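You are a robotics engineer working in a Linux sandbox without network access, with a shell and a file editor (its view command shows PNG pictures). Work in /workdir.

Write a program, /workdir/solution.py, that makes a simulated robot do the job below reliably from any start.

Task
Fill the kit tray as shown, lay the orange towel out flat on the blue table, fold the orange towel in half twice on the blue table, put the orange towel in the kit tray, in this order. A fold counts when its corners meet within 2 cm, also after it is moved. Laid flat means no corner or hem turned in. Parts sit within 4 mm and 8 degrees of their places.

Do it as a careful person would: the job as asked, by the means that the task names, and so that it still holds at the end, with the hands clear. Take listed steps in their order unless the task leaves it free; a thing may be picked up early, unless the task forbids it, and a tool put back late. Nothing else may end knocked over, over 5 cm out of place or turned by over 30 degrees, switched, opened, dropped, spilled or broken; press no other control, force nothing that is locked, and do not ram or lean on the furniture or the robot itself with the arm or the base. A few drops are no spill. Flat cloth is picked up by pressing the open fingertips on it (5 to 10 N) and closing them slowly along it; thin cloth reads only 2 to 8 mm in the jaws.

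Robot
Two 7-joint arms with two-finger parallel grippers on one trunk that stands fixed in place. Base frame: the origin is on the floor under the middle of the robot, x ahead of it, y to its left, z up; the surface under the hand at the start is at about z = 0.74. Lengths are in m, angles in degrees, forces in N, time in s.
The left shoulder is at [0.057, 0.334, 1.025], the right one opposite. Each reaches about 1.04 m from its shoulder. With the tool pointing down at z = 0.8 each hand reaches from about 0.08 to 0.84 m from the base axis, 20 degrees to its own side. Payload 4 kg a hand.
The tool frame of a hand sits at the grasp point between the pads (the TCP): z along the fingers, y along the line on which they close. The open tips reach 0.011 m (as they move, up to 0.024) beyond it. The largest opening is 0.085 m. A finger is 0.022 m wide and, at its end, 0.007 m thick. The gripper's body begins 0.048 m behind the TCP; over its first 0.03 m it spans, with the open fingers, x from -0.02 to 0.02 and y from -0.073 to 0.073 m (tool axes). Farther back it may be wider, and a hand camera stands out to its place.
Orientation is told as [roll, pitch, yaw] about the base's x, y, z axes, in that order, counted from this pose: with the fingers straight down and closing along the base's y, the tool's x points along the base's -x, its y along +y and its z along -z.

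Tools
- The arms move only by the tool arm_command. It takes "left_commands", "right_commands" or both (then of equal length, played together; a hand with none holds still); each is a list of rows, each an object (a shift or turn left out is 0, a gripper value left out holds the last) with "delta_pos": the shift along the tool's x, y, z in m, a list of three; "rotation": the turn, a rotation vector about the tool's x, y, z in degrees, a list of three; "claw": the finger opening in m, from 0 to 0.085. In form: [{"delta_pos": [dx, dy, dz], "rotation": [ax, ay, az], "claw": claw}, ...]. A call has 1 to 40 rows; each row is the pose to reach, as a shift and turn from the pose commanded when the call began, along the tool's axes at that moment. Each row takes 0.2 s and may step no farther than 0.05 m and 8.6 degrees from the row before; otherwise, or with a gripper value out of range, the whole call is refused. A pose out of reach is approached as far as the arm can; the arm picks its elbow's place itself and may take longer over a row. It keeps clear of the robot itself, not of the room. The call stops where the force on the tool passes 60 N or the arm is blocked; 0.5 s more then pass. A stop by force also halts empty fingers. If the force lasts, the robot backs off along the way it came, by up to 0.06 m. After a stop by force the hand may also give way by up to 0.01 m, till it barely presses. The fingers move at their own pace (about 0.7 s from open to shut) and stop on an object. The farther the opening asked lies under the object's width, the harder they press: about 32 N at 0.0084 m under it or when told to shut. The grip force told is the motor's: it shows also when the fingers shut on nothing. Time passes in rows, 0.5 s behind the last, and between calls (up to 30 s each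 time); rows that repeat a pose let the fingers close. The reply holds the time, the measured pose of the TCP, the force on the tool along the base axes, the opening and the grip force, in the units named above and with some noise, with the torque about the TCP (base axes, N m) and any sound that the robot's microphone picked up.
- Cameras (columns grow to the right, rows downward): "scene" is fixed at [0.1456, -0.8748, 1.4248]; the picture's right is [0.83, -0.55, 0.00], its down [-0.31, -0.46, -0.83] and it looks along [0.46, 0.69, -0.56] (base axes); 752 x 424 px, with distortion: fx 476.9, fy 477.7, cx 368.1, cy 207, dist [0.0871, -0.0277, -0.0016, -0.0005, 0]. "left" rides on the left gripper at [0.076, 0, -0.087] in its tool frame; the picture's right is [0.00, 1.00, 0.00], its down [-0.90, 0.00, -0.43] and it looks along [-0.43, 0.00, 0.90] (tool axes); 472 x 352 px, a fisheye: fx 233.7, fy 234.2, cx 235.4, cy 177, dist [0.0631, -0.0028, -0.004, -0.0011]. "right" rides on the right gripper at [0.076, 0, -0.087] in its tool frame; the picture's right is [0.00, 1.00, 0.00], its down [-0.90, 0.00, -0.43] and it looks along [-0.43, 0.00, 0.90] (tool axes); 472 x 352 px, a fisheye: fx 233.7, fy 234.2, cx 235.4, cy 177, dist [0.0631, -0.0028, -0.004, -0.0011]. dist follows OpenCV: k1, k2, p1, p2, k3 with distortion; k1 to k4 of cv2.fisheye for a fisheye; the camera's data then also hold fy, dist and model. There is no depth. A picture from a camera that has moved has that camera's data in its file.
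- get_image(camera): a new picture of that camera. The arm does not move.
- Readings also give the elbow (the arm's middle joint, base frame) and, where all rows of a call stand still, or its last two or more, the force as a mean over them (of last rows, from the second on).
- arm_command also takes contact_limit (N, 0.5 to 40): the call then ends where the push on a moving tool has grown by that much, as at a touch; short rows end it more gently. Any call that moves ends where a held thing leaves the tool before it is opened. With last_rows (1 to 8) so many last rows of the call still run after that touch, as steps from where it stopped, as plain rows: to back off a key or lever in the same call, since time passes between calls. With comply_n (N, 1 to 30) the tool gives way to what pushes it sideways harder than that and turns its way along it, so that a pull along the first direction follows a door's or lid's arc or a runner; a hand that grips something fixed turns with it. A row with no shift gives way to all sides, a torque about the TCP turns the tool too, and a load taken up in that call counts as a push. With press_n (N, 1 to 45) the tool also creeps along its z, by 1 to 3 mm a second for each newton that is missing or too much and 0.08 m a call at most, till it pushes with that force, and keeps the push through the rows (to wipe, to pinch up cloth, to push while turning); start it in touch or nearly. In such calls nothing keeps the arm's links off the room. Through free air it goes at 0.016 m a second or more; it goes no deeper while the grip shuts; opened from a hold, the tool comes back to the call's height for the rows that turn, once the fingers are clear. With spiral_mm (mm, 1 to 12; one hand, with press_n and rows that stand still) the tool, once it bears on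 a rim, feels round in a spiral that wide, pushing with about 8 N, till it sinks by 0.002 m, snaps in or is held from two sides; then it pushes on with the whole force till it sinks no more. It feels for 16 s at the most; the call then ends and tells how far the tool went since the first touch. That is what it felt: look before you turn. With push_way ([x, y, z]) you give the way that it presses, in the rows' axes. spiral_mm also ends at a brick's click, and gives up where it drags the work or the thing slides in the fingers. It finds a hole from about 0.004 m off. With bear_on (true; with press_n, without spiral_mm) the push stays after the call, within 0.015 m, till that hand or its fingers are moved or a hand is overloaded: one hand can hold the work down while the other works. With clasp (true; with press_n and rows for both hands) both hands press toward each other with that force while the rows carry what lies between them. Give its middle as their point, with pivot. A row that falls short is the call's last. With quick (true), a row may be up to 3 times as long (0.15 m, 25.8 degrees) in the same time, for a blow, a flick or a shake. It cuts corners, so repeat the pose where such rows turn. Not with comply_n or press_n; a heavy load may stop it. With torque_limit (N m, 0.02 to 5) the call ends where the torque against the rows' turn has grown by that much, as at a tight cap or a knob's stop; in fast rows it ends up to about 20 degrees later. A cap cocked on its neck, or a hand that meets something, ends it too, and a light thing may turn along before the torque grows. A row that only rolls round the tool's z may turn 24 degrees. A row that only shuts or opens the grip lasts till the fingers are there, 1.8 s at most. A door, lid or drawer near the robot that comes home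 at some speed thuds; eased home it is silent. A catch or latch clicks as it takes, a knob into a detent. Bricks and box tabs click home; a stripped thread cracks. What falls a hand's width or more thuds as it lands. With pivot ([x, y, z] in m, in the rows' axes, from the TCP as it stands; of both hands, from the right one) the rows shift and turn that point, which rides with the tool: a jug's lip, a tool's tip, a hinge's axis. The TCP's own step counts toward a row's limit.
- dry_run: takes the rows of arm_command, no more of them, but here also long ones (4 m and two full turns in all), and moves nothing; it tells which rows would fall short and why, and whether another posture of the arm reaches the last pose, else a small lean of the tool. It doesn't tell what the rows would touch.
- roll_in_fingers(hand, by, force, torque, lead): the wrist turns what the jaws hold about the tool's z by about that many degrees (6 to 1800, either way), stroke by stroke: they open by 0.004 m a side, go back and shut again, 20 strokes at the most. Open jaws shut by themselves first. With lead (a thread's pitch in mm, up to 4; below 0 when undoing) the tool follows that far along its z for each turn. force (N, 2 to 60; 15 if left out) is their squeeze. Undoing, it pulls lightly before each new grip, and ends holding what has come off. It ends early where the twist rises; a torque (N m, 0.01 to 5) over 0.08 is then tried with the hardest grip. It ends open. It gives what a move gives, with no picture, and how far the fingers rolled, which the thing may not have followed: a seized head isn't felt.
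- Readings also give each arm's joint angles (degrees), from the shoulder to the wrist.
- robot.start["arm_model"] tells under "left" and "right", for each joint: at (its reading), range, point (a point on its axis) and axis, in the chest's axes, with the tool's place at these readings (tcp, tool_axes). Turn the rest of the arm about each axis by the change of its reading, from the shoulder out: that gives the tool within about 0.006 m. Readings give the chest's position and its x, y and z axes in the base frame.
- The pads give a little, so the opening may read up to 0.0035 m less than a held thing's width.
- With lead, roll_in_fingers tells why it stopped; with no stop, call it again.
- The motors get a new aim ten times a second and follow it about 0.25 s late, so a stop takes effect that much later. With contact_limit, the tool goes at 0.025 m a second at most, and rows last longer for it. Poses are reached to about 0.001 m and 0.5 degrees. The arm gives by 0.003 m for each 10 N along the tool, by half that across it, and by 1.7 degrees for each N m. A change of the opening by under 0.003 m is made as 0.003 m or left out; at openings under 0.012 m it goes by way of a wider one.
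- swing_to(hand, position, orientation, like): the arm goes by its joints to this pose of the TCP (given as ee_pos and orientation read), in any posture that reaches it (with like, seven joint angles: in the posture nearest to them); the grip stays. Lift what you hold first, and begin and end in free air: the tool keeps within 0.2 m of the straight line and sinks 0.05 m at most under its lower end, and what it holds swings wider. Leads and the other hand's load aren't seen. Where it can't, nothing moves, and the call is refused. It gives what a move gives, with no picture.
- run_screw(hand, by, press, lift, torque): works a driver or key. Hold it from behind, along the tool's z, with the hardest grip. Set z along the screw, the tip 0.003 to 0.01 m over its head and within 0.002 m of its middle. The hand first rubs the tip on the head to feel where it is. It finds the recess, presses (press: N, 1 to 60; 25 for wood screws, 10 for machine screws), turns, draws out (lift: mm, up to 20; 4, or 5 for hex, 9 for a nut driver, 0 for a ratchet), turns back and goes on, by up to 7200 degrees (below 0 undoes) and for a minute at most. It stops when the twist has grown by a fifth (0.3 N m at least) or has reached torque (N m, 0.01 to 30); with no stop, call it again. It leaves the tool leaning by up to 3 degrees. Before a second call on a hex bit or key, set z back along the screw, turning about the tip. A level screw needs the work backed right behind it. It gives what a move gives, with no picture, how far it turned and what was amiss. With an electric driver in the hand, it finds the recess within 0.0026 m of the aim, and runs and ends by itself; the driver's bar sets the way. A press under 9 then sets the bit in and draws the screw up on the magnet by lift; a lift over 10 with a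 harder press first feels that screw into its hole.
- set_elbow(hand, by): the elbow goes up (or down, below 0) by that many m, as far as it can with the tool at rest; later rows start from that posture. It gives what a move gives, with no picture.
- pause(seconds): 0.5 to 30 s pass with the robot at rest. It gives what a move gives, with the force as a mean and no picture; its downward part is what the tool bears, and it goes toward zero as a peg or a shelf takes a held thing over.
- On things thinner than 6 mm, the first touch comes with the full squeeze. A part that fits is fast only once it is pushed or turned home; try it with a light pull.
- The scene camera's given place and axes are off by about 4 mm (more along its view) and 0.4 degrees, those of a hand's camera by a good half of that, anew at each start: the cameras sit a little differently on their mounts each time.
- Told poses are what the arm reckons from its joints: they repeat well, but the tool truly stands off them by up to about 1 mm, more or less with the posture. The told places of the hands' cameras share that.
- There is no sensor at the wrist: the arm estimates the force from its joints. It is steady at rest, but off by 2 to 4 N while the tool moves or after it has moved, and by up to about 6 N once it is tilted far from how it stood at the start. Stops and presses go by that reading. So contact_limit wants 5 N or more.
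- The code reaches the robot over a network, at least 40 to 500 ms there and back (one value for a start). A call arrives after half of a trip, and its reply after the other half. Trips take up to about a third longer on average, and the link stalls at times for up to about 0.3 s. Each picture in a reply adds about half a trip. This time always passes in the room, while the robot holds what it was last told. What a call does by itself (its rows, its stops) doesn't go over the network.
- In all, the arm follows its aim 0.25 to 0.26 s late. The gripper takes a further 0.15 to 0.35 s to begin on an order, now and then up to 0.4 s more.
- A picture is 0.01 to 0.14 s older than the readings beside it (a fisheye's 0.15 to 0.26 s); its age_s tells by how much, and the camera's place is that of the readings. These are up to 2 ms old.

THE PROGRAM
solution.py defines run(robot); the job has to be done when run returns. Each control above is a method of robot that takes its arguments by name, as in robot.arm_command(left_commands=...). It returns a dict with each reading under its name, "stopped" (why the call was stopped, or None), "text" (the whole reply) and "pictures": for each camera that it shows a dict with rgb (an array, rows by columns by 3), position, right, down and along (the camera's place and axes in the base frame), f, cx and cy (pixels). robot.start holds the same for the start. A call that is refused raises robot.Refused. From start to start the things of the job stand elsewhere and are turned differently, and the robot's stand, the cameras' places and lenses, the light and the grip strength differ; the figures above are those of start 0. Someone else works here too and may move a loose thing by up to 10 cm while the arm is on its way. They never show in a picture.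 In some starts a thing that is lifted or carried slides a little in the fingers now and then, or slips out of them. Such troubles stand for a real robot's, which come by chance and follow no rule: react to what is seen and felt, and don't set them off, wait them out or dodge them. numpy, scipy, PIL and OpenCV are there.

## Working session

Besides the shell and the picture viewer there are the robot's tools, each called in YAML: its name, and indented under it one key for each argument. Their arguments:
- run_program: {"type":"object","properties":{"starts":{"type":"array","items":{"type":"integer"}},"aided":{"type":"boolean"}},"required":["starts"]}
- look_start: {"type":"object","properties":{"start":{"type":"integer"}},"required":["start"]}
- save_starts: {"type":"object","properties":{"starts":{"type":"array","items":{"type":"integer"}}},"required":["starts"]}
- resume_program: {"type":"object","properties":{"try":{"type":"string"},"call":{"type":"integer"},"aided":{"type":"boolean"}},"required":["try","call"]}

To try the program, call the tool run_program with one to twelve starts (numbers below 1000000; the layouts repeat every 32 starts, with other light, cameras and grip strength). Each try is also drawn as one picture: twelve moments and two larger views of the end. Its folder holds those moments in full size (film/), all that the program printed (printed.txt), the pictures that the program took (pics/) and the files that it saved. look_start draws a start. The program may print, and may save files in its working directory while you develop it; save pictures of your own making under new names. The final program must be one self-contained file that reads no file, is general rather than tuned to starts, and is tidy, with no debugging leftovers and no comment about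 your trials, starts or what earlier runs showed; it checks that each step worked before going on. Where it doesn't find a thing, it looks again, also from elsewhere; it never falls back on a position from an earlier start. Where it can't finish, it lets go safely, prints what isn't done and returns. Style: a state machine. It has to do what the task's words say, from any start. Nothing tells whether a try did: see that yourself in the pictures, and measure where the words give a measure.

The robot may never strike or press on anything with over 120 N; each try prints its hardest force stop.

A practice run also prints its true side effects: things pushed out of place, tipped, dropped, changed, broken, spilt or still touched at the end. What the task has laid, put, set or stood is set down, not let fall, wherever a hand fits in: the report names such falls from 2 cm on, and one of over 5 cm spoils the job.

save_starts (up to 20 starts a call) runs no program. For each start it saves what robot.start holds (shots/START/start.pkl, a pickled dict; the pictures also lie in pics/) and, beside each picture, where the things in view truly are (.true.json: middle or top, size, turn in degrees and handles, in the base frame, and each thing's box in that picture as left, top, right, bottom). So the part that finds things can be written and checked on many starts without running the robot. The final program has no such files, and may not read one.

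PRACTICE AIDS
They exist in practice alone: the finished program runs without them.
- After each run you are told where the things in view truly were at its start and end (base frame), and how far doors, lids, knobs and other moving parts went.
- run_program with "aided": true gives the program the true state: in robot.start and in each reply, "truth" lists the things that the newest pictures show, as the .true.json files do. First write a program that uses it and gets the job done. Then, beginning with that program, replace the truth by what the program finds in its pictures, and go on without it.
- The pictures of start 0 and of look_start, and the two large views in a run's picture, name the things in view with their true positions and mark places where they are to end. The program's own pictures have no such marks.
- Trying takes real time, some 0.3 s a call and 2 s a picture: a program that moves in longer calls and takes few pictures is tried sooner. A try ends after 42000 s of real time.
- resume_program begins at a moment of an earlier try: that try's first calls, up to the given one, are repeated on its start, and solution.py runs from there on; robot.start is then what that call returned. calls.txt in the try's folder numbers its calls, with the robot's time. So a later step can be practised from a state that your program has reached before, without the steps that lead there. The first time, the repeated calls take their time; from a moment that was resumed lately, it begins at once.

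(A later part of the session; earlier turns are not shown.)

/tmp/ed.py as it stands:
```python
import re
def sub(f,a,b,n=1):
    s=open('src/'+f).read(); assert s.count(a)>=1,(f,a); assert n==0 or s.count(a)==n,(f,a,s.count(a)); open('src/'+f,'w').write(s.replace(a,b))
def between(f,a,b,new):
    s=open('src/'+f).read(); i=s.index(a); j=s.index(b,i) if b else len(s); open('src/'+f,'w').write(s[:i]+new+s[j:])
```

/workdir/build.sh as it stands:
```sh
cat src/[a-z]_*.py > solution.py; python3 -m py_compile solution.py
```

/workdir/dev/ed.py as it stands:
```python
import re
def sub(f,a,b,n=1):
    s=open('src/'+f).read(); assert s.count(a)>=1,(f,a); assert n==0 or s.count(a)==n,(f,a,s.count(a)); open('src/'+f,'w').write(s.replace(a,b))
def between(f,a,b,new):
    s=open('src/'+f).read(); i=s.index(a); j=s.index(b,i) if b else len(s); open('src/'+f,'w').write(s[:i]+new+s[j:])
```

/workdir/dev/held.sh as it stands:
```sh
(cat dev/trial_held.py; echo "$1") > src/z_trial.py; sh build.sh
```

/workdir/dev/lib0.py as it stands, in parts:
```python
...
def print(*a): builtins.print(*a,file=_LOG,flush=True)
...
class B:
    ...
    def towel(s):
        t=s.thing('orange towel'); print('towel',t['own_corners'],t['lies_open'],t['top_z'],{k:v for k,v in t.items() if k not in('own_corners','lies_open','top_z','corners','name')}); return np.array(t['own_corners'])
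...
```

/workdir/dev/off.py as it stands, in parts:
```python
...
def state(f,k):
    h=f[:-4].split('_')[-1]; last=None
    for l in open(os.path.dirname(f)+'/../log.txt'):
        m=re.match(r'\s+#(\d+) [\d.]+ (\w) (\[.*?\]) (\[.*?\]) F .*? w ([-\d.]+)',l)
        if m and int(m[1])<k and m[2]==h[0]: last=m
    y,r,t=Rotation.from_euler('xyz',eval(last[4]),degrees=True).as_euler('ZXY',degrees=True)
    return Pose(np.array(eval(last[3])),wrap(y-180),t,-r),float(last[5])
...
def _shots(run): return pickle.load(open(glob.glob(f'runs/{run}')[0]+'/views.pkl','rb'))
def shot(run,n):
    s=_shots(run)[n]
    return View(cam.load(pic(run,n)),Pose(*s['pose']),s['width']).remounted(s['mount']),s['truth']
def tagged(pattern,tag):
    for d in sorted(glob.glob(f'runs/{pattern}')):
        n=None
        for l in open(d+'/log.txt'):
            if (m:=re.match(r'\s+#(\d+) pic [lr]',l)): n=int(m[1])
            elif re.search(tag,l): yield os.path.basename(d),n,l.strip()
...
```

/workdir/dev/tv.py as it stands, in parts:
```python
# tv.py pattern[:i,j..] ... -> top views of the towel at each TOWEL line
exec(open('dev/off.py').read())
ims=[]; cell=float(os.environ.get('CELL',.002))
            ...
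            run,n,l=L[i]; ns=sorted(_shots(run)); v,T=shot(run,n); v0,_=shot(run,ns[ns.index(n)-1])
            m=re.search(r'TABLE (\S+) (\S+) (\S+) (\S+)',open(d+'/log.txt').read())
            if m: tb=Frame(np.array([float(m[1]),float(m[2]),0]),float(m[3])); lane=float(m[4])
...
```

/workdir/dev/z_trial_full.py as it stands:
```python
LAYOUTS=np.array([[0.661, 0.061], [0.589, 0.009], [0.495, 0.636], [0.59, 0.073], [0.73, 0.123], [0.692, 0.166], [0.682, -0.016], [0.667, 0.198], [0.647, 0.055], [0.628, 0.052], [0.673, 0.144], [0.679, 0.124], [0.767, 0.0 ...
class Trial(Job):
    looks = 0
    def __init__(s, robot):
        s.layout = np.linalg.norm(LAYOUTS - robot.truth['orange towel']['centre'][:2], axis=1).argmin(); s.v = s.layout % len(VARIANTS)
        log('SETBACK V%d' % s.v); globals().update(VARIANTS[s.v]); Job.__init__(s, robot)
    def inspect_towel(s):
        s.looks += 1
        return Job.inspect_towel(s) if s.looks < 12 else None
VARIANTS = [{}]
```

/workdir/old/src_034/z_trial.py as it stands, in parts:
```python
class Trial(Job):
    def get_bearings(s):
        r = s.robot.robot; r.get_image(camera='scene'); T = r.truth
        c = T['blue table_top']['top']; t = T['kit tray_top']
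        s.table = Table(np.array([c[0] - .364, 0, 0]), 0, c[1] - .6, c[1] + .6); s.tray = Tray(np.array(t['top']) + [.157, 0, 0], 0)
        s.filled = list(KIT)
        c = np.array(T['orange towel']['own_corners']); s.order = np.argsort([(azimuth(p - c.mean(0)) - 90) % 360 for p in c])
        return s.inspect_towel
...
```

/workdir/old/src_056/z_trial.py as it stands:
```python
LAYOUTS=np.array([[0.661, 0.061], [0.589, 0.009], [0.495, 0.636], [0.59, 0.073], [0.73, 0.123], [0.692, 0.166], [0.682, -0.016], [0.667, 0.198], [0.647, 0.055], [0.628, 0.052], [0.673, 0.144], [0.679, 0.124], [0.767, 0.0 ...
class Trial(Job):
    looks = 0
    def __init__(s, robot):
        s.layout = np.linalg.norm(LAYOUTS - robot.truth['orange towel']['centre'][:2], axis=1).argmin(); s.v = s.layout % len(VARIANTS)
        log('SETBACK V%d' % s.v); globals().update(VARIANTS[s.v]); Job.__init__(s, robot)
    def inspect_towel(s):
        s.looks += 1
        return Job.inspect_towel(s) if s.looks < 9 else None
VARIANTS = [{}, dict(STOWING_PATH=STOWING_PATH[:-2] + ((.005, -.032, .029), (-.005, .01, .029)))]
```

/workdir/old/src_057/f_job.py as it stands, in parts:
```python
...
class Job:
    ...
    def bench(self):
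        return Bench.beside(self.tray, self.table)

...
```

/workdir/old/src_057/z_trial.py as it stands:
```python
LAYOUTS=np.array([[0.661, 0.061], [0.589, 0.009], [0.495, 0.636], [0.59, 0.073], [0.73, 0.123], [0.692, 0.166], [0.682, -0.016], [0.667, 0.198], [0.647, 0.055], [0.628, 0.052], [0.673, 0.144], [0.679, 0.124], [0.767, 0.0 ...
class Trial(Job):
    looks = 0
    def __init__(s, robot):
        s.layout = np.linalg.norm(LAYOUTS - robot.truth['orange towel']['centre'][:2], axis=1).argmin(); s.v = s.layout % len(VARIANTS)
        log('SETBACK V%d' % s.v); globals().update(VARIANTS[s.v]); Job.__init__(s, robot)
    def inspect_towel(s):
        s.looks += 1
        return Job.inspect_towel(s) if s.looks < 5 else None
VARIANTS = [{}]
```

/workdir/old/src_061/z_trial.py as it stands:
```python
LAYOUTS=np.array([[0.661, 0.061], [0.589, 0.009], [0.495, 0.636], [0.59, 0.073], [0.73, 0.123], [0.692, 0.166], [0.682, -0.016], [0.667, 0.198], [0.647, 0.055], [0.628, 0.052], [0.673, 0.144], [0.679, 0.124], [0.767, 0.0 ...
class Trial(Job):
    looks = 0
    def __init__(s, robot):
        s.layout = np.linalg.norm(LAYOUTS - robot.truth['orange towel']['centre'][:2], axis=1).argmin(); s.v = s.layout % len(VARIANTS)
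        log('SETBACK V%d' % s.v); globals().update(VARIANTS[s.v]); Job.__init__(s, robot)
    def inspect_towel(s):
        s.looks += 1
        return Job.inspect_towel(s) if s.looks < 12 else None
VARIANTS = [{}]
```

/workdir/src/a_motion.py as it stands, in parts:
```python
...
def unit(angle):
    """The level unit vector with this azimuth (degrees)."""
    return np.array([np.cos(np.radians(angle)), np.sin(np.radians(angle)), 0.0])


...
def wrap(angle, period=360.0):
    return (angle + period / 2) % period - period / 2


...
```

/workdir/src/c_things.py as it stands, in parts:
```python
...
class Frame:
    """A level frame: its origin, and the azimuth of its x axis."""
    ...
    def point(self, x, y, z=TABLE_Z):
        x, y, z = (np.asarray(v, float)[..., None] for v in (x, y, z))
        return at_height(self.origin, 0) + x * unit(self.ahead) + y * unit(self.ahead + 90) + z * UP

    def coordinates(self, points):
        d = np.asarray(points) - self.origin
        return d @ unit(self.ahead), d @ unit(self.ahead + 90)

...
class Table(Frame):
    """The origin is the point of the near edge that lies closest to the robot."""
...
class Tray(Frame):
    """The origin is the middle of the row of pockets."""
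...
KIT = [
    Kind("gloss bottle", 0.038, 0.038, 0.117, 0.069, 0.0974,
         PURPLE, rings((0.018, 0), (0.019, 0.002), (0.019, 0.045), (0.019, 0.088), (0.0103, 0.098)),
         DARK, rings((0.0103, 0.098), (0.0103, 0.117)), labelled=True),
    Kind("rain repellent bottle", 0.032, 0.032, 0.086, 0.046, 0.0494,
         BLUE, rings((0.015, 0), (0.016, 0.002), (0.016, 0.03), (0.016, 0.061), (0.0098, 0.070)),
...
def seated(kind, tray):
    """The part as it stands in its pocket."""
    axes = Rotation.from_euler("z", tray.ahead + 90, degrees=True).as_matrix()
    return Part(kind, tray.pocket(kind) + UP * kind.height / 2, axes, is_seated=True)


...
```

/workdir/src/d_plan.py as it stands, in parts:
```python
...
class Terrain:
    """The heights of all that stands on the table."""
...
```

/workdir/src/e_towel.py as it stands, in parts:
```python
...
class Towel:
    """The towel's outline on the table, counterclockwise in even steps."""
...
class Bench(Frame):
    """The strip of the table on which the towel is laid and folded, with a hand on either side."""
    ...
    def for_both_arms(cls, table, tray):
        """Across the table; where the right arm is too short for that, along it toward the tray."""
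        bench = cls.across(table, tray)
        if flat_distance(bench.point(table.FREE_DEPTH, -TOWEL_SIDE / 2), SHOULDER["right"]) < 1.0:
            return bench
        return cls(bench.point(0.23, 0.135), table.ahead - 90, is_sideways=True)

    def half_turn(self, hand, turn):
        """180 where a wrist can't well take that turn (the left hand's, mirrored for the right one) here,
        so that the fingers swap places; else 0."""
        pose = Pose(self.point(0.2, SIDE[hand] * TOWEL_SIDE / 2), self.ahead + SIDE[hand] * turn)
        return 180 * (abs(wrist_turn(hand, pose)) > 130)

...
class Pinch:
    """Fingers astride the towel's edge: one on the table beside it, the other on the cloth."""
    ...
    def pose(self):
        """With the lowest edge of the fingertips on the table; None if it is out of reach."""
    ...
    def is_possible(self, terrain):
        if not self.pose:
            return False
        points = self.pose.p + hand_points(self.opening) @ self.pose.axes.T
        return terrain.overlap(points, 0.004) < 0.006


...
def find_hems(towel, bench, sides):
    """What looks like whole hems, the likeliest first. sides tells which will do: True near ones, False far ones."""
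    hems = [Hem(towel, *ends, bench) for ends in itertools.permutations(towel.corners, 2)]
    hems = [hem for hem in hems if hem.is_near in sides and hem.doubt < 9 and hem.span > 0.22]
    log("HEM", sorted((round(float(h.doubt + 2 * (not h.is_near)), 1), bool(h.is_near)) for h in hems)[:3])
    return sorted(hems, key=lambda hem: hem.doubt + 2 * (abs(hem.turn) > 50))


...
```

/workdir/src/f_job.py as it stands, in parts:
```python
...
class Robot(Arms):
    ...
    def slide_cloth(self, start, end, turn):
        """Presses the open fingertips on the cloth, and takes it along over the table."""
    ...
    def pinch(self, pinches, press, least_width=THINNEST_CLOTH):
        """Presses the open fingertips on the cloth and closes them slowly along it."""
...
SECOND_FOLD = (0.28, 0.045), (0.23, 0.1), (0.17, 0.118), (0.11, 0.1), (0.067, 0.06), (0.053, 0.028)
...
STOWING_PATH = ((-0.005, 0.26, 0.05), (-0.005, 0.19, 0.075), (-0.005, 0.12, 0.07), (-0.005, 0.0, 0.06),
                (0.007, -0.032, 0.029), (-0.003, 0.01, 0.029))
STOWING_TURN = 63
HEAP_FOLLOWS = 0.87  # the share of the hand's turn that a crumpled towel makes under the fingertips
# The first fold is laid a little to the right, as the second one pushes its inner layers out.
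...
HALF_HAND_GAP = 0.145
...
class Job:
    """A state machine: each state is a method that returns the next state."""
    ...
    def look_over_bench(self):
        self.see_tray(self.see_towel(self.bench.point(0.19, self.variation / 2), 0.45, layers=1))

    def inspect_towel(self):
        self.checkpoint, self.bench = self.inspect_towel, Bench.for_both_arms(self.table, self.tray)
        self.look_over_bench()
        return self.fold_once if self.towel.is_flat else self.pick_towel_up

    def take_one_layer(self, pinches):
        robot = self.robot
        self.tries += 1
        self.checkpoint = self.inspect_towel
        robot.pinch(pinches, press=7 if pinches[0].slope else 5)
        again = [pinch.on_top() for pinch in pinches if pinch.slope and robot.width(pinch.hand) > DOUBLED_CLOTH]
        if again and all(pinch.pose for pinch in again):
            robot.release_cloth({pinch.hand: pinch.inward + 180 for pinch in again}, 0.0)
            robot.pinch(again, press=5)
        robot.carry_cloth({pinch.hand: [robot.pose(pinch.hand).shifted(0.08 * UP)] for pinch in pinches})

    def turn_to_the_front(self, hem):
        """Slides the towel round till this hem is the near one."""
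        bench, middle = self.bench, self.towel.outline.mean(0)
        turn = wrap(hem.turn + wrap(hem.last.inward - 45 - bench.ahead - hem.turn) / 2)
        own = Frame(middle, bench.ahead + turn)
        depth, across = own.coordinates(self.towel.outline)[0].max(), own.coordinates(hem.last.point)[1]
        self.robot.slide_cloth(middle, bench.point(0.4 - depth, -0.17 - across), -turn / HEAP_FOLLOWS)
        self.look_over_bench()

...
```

resume_program:
  try: "062_start144"
  call: 333
  aided: true

```text
start 144: the program ran to its end; ended at 756 s after 5 calls; force stops 0; side effects: none; picture: runs/069_start144/film.png
truly, at the start (base frame, m): gloss bottle middle [0.517, 0.497, 0.798], turned -119.0 degrees; rain repellent bottle middle [0.601, 0.395, 0.783], turned -161.0 degrees; scent vial middle [0.721, 0.452, 0.773], turned -92.0 degrees; wax pot middle [0.7, 0.385, 0.764], turned -12.0 degrees; applicator block middle [0.495, 0.307, 0.766], turned 150.0 degrees; orange towel middle [0.719, 0.194, 0.76], its own corners [[0.757, 0.282, 0.744], [0.819, 0.148, 0.746], [0.757, 0.075, 0.743], [0.593, 0.315, 0.743]], 35% lying open; blue table top [0.794, -0.01, 0.74], turned -90.0 degrees; kit tray top [0.595, -0.345, 0.744], turned -90.0 degrees
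truly, at the end (base frame, m): gloss bottle middle [0.76, -0.249, 0.806], turned -180.0 degrees; rain repellent bottle middle [0.759, -0.295, 0.791], turned -170.0 degrees; scent vial middle [0.758, -0.336, 0.781], turned -116.0 degrees; wax pot middle [0.757, -0.389, 0.772], turned -140.0 degrees; applicator block middle [0.755, -0.445, 0.774], turned 89.0 degrees; orange towel middle [0.594, -0.327, 0.757], its own corners [[0.672, -0.405, 0.762], [0.664, -0.393, 0.747], [0.671, -0.408, 0.747], [0.672, -0.413, 0.75]], 26% lying open; blue table top [0.794, -0.01, 0.74], turned -90.0 degrees; kit tray top [0.601, -0.342, 0.744], turned -91.0 degrees; kit tray middle [0.636, -0.343, 0.756], turned -91.0 degrees; leaflet middle [0.993, -0.308, 0.873], turned -101.0 degrees; folded t-shirt middle [0.665, 0.978, 0.769], turned -89.0 degrees; folded t-shirt middle [0.661, 0.968, 0.749], turned -91.0 degrees
[ 0 -8] [-1 -3] [-8 12] MAX 22 [22 10  7  7] [ -57   52 -129]
```

```bash
cd /workdir && sh dev/held.sh "PATH=[PATH[0],(-.005,.2,.12),(-.005,.1,.125),(-.005,.02,.115),(0,-.02,.06),*PATH[4:]]"
```

```text
(no output)
```

resume_program:
  try: "062_start144"
  call: 333
  aided: true

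```text
start 144: the program ran to its end; ended at 760 s after 5 calls; force stops 0; side effects: none; picture: runs/070_start144/film.png
truly, at the start (base frame, m): gloss bottle middle [0.517, 0.497, 0.798], turned -119.0 degrees; rain repellent bottle middle [0.601, 0.395, 0.783], turned -161.0 degrees; scent vial middle [0.721, 0.452, 0.773], turned -92.0 degrees; wax pot middle [0.7, 0.385, 0.764], turned -12.0 degrees; applicator block middle [0.495, 0.307, 0.766], turned 150.0 degrees; orange towel middle [0.719, 0.194, 0.76], its own corners [[0.757, 0.282, 0.744], [0.819, 0.148, 0.746], [0.757, 0.075, 0.743], [0.593, 0.315, 0.743]], 35% lying open; blue table top [0.794, -0.01, 0.74], turned -90.0 degrees; kit tray top [0.595, -0.345, 0.744], turned -90.0 degrees
truly, at the end (base frame, m): gloss bottle middle [0.76, -0.249, 0.806], turned -180.0 degrees; rain repellent bottle middle [0.759, -0.295, 0.791], turned -170.0 degrees; scent vial middle [0.758, -0.336, 0.781], turned -116.0 degrees; wax pot middle [0.757, -0.389, 0.772], turned -140.0 degrees; applicator block middle [0.755, -0.445, 0.774], turned 89.0 degrees; orange towel middle [0.604, -0.329, 0.756], its own corners [[0.669, -0.417, 0.761], [0.682, -0.403, 0.747], [0.674, -0.417, 0.747], [0.667, -0.424, 0.747]], 27% lying open; blue table top [0.794, -0.01, 0.74], turned -90.0 degrees; kit tray top [0.601, -0.342, 0.744], turned -91.0 degrees; kit tray middle [0.636, -0.343, 0.756], turned -91.0 degrees; leaflet middle [0.993, -0.308, 0.873], turned -101.0 degrees; folded t-shirt middle [0.665, 0.978, 0.769], turned -89.0 degrees; folded t-shirt middle [0.661, 0.968, 0.749], turned -91.0 degrees
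[-2 -7] [5 0] [13 14] MAX 26 [21  7  7  7] [ -47   50 -130]
```

```bash
cd /workdir && sh dev/held.sh "PATH=[PATH[0],(-.005,.19,.065),(-.005,.15,.06),(0,.115,.029),*PATH[4:]]"
```

```text
(no output)
```

resume_program:
  try: "062_start144"
  call: 333
  aided: true

```text
start 144: the program ran to its end; ended at 759 s after 5 calls; force stops 0; side effects: none; picture: runs/071_start144/film.png
truly, at the start (base frame, m): gloss bottle middle [0.517, 0.497, 0.798], turned -119.0 degrees; rain repellent bottle middle [0.601, 0.395, 0.783], turned -161.0 degrees; scent vial middle [0.721, 0.452, 0.773], turned -92.0 degrees; wax pot middle [0.7, 0.385, 0.764], turned -12.0 degrees; applicator block middle [0.495, 0.307, 0.766], turned 150.0 degrees; orange towel middle [0.719, 0.194, 0.76], its own corners [[0.757, 0.282, 0.744], [0.819, 0.148, 0.746], [0.757, 0.075, 0.743], [0.593, 0.315, 0.743]], 35% lying open; blue table top [0.794, -0.01, 0.74], turned -90.0 degrees; kit tray top [0.595, -0.345, 0.744], turned -90.0 degrees
truly, at the end (base frame, m): gloss bottle middle [0.76, -0.249, 0.806], turned -180.0 degrees; rain repellent bottle middle [0.759, -0.295, 0.791], turned -170.0 degrees; scent vial middle [0.758, -0.336, 0.781], turned -116.0 degrees; wax pot middle [0.757, -0.389, 0.772], turned -140.0 degrees; applicator block middle [0.755, -0.445, 0.774], turned 89.0 degrees; orange towel middle [0.592, -0.323, 0.757], its own corners [[0.673, -0.399, 0.763], [0.655, -0.39, 0.747], [0.668, -0.403, 0.747], [0.672, -0.409, 0.749]], 26% lying open; blue table top [0.794, -0.01, 0.74], turned -90.0 degrees; kit tray top [0.601, -0.342, 0.744], turned -91.0 degrees; kit tray middle [0.636, -0.343, 0.756], turned -91.0 degrees; leaflet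 middle [0.993, -0.308, 0.873], turned -101.0 degrees; folded t-shirt middle [0.665, 0.978, 0.769], turned -89.0 degrees; folded t-shirt middle [0.661, 0.968, 0.749], turned -91.0 degrees
[ -1 -10] [-5 -4] [-18   9] MAX 25 [23  9  7  7] [ -58   56 -128]
```

```bash
cd /workdir; cp dev/z_trial_full.py src/z_trial.py; cat > /tmp/l2.py <<'E'
exec(open('dev/off.py').read())
log=lambda *a:None
run='062_start674'; m=re.search(r'TABLE (\S+) (\S+) (\S+) (\S+)',open('runs/'+run+'/log.txt').read())
tb=Table(np.array([float(m[1]),float(m[2]),0]),float(m[3]),-.66,.54)
for run,idx in (('062_start674',(1,2,5,8,14,20)),('062_start642',(2,5)),('061_start546',(1,)),('061_start610',(1,))):
  L=list(tagged(run,'^TOWEL'))
  for i in idx:
    _,n,l=L[i]; ns=sorted(_shots(run)); v,T=shot(run,n); v0,_=shot(run,ns[ns.index(n)-1])
    t=T['kit tray_top']; a=t['yaw']+90; tray=Tray(np.array(t['top'])+.157*unit(a),a); bench=Bench.for_both_arms(tb,tray)
    tw=Towel(tb,bench.ahead,[v0,v],1); terrain=Terrain(tb,tray,[seated(k,tray) for k in KIT],[],[])
    h=find_hems(tw,bench,(True,False))[0]
    print(run,i,'turn %.0f'%h.turn,*['| d%.2f y%.2f in%.0f tilt %s ok%d'%(*tb.coordinates(p.edge),wrap(p.inward-bench.ahead),p.pose and p.pose.tilt,p.is_possible(terrain)) for p in h.pinches])
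for d in (.02,.04,.06,.08,.1):
  for y in (.1,.05,0,-.05,-.1):
    print(d,y,[ (lambda p:p and p.tilt)(Pinch('right',tb.point(d,y),bench.ahead+i,wrap(bench.ahead+i-90+bench.half_turn('right',45))).pose) for i in (0,15,30,45,60,75,90)])
E
python3 /tmp/l2.py; rm -f view/a.png; COLS=6 CELL=.0028 python3 dev/tv.py 062_start674:0,1,2,5,14,20
```

```text
062_start674 1 turn -14 | d0.37 y-0.10 in-85 tilt 0 ok0 | d0.07 y-0.02 in62 tilt 30 ok1
062_start674 2 turn -18 | d0.36 y-0.11 in-91 tilt 0 ok0 | d0.06 y-0.02 in56 tilt 30 ok1
062_start674 5 turn -15 | d0.39 y0.00 in-63 tilt 0 ok0 | d0.07 y0.09 in47 tilt 30 ok1
062_start674 8 turn -12 | d0.39 y0.01 in-65 tilt 0 ok0 | d0.06 y0.08 in47 tilt 30 ok1
062_start674 14 turn -4 | d0.39 y-0.07 in-45 tilt 0 ok0 | d0.07 y-0.05 in44 tilt 24 ok1
062_start674 20 turn -11 | d0.40 y0.00 in-41 tilt 0 ok0 | d0.07 y0.07 in54 tilt 30 ok1
062_start642 2 turn -19 | d0.36 y-0.11 in-96 tilt 0 ok0 | d0.07 y-0.01 in53 tilt 30 ok1
062_start642 5 turn -22 | d0.35 y-0.11 in-97 tilt 0 ok1 | d0.05 y0.01 in60 tilt 30 ok1
061_start546 1 turn -5 | d0.35 y-0.06 in-68 tilt 0 ok1 | d0.06 y-0.04 in65 tilt 30 ok1
061_start610 1 turn -2 | d0.36 y-0.05 in-62 tilt 0 ok1 | d0.05 y-0.04 in68 tilt 30 ok1
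0.02 0.1 [24, 24, 24, 24, 24, 36, None]
0.02 0.05 [18, 18, 18, 18, 24, 30, None]
0.02 0 [18, 18, 18, 18, 18, 24, None]
0.02 -0.05 [12, 12, 12, 12, 18, 24, None]
0.02 -0.1 [12, 12, 12, 12, 12, 18, None]
0.04 0.1 [30, 24, 24, 24, 30, 42, None]
0.04 0.05 [24, 24, 24, 24, 30, 36, None]
0.04 0 [18, 18, 18, 18, 24, 36, None]
0.04 -0.05 [18, 18, 18, 18, 18, 30, None]
0.04 -0.1 [12, 12, 12, 18, 18, 30, None]
0.06 0.1 [30, 30, 30, 30, 36, None, None]
0.06 0.05 [30, 24, 24, 24, 30, 48, None]
0.06 0 [24, 24, 24, 24, 30, 42, None]
0.06 -0.05 [18, 18, 18, 24, 24, 42, None]
0.06 -0.1 [18, 18, 18, 18, 24, 42, None]
0.08 0.1 [36, 30, 30, 36, 42, None, None]
0.08 0.05 [30, 30, 30, 30, 36, None, None]
0.08 0 [24, 24, 24, 30, 36, None, None]
0.08 -0.05 [24, 24, 24, 24, 30, None, None]
0.08 -0.1 [18, 18, 24, 24, 30, None, None]
0.1 0.1 [42, 36, 36, 36, 48, None, None]
0.1 0.05 [36, 30, 30, 36, 42, None, None]
0.1 0 [30, 30, 30, 30, 42, None, None]
0.1 -0.05 [24, 24, 24, 30, 36, None, None]
0.1 -0.1 [24, 24, 24, 30, 36, None, None]
```

View /workdir/view/a.png

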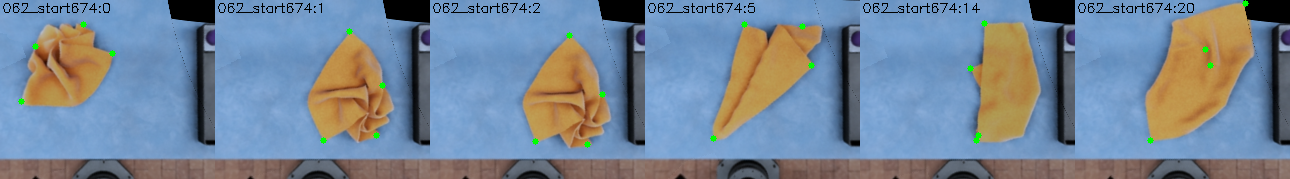

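```bash
cd /workdir && sed -n 1,62p src/d_plan.py; grep -n "FREE_DEPTH" src/*.py; ls shots | wc -l; ls shots/2 shots/2/pics
```

```text
# ---------------------------------------------------------------- planning the parts' moves

class Terrain:
    """The heights of all that stands on the table."""
    CELL, CORNER, SHAPE = 0.002, np.array([-0.2, -1.0]), (450, 1000)
    CROWDING = ((0.0, np.inf), (0.002, 4.0), (0.004, 2.2), (0.008, 1.2), (0.014, 0.5))  # gap, cost

    def __init__(self, table, tray, parts, heaps, failed_poses):
        self.table, self.failed_poses = table, failed_poses
        x, y = np.indices(self.SHAPE) * self.CELL + self.CORNER[:, None, None]
        behind, beside = x - Table.FREE_DEPTH, y - table.coordinates(tray.origin)[1]
        card = np.clip(2.5 * behind, 0, 0.27) * (beside < 0.29)
        carton = 0.125 * (behind > 0.06) * (beside < 0.64)
        covered = cv2.fillPoly(np.zeros(self.SHAPE, np.uint8), [self._cells(heap)[:, ::-1] for heap in heaps], 1)
        depth = cv2.distanceTransform(covered, cv2.DIST_L2, 3) * self.CELL
        heap = covered * np.minimum(0.02 + 0.8 * depth, 0.08)
        heights = np.maximum(tray.surface_z(table.point(x, y)), TABLE_Z + np.max([card, carton, heap], axis=0))
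        for part in parts:
            for solid in (part.place(part.kind.body), part.place(part.kind.cap)):
                tiers = np.zeros(self.SHAPE)
                for level in np.unique(solid[:, 2].round(3)):
                    convex_fill(tiers, self._cells(solid[solid[:, 2] > level - 0.001])[:, ::-1], level)
                heights = np.maximum(heights, tiers)
        self._swollen = {0: np.float32(heights)}

    def _cells(self, points):
        cells = (np.stack(self.table.coordinates(points), -1) - self.CORNER) / self.CELL
        return np.clip(np.round(cells), 0, np.subtract(self.SHAPE, 1)).astype(np.int32)

    def height(self, points, margin):
        """The greatest height within the margin around each point."""
        reach = round(margin / self.CELL)
        if reach not in self._swollen:
            disc = cv2.getStructuringElement(cv2.MORPH_ELLIPSE, (2 * reach + 1,) * 2)
            self._swollen[reach] = cv2.dilate(self._swollen[0], disc)
        cells = self._cells(points)
        return self._swollen[reach][cells[..., 0], cells[..., 1]]

    def overlap(self, points, margin):
        """How far the points would have to rise to be clear."""
        return (self.height(points, margin) - points[:, 2]).max()

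    def awkwardness(self, hand, pose, opening):
        """The cost of lowering the hand into this pose; infinite where it can't be done."""
        if not (in_reach(hand, pose) and in_reach(hand, pose.shifted(0.1 * UP))):
            return np.inf
        points = pose.p + hand_points(opening) @ pose.axes.T
        crowding = next((cost for margin, cost in self.CROWDING if self.overlap(points, margin) > -0.002), 0.0)
        failures = sum(flat_distance(pose.p, failed.p) < 0.03 and abs(pose.axes - failed.axes).max() < 0.15
                       for failed in self.failed_poses)
        return crowding + 1.5 * failures + (pose.tilt / 35) ** 2 + (wrist_turn(hand, pose) / 110) ** 2

    def free_spots(self, radius):
        spots = self.table.point(*np.mgrid[0.07:0.34:0.025, -0.9:0.9:0.025]).reshape(-1, 3)
        return spots[self.table.carries(spots, 0.06) & (self.height(spots, radius) < TABLE_Z + 0.002)]


@dataclass(frozen=True)
class Grasp:
    """A way to hold a part: the hand's pose with the part where it now is."""
    hand: str
src/c_things.py:28:    FREE_DEPTH = 0.39  # the card and the carton stand behind this
src/d_plan.py:12:        behind, beside = x - Table.FREE_DEPTH, y - table.coordinates(tray.origin)[1]
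src/e_towel.py:143:        if flat_distance(bench.point(table.FREE_DEPTH, -TOWEL_SIDE / 2), SHOULDER["right"]) < 1.0:
32
shots/2:
pics
start.pkl

shots/2/pics:
000_left.json
000_left.png
000_left.true.json
000_right.json
000_right.png
000_right.true.json
000_scene.json
000_scene.png
000_scene.true.json
```

```bash
cd /workdir && python3 - <<'E'
exec(open('dev/ed.py').read())
between('f_job.py','''        turn = wrap(hem.turn + wrap(hem.last''','''        self.look_over_bench()

    def choose_hem''','''        own = Frame(middle, bench.ahead + hem.turn)
        depth, across = own.coordinates(self.towel.outline)[0].max(), own.coordinates(hem.last.point)[1]
        self.robot.slide_cloth(middle, bench.point(0.39 - depth, -0.195 - across), -hem.turn / HEAP_FOLLOWS)
''')
sub('f_job.py','HEAP_FOLLOWS = 0.87','HEAP_FOLLOWS = 0.9')
sub('f_job.py','if again and all(pinch.pose for pinch in again):','if again and all(pinch.pose and abs(pinch.pose.tilt) < 20 for pinch in again):')
E
cat > dev/z_trial_cycles.py <<'E'
class Trial(Job):
    looks = cycle = 0
    def __init__(s, robot):
        s.layout = np.linalg.norm(LAYOUTS - robot.truth['orange towel']['centre'][:2], axis=1).argmin()
        s.defaults = {k: globals()[k] for v in VARIANTS for k in v}; s.vary(); Job.__init__(s, robot)
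    def vary(s):
        s.v = (s.layout + s.cycle) % len(VARIANTS); log('SETBACK V%d' % s.v); globals().update({**s.defaults, **VARIANTS[s.v]})
    def inspect_towel(s):
        s.looks += 1
        return Job.inspect_towel(s) if s.looks < (8 if s.layout == 2 else LOOKS) else None
    def finish(s):
        s.cycle += 1; s.tries = 0
        if s.cycle == CYCLES or s.layout == 2: return Job.finish(s)
        s.vary(); return s.shake_out
CYCLES, LOOKS = 4, 26
E
(head -1 dev/z_trial_full.py; cat dev/z_trial_cycles.py; cat <<'E'
HIGH = (STOWING_PATH[0], (-.005, .19, .085), (-.005, .12, .085), (-.005, 0., .075), *STOWING_PATH[4:])
ARC = (*STOWING_PATH[:4], (.007,-.025,.04),(-.015,.0,.075),(-.04,.04,.1),(-.015,.015,.075),(.003,.003,.029))
short = lambda d: (*SECOND_FOLD[:4], (.067 + d, .06), (.053 + d, .028))
VARIANTS = [dict(STOWING_PATH=HIGH), dict(STOWING_PATH=HIGH, SECOND_FOLD=short(.004)), dict(STOWING_PATH=HIGH, SECOND_FOLD=short(.002), HALF_HAND_GAP=.139), dict(STOWING_PATH=ARC, SECOND_FOLD=short(.002))]
E
) > src/z_trial.py; sh build.sh
```

```text
(no output)
```

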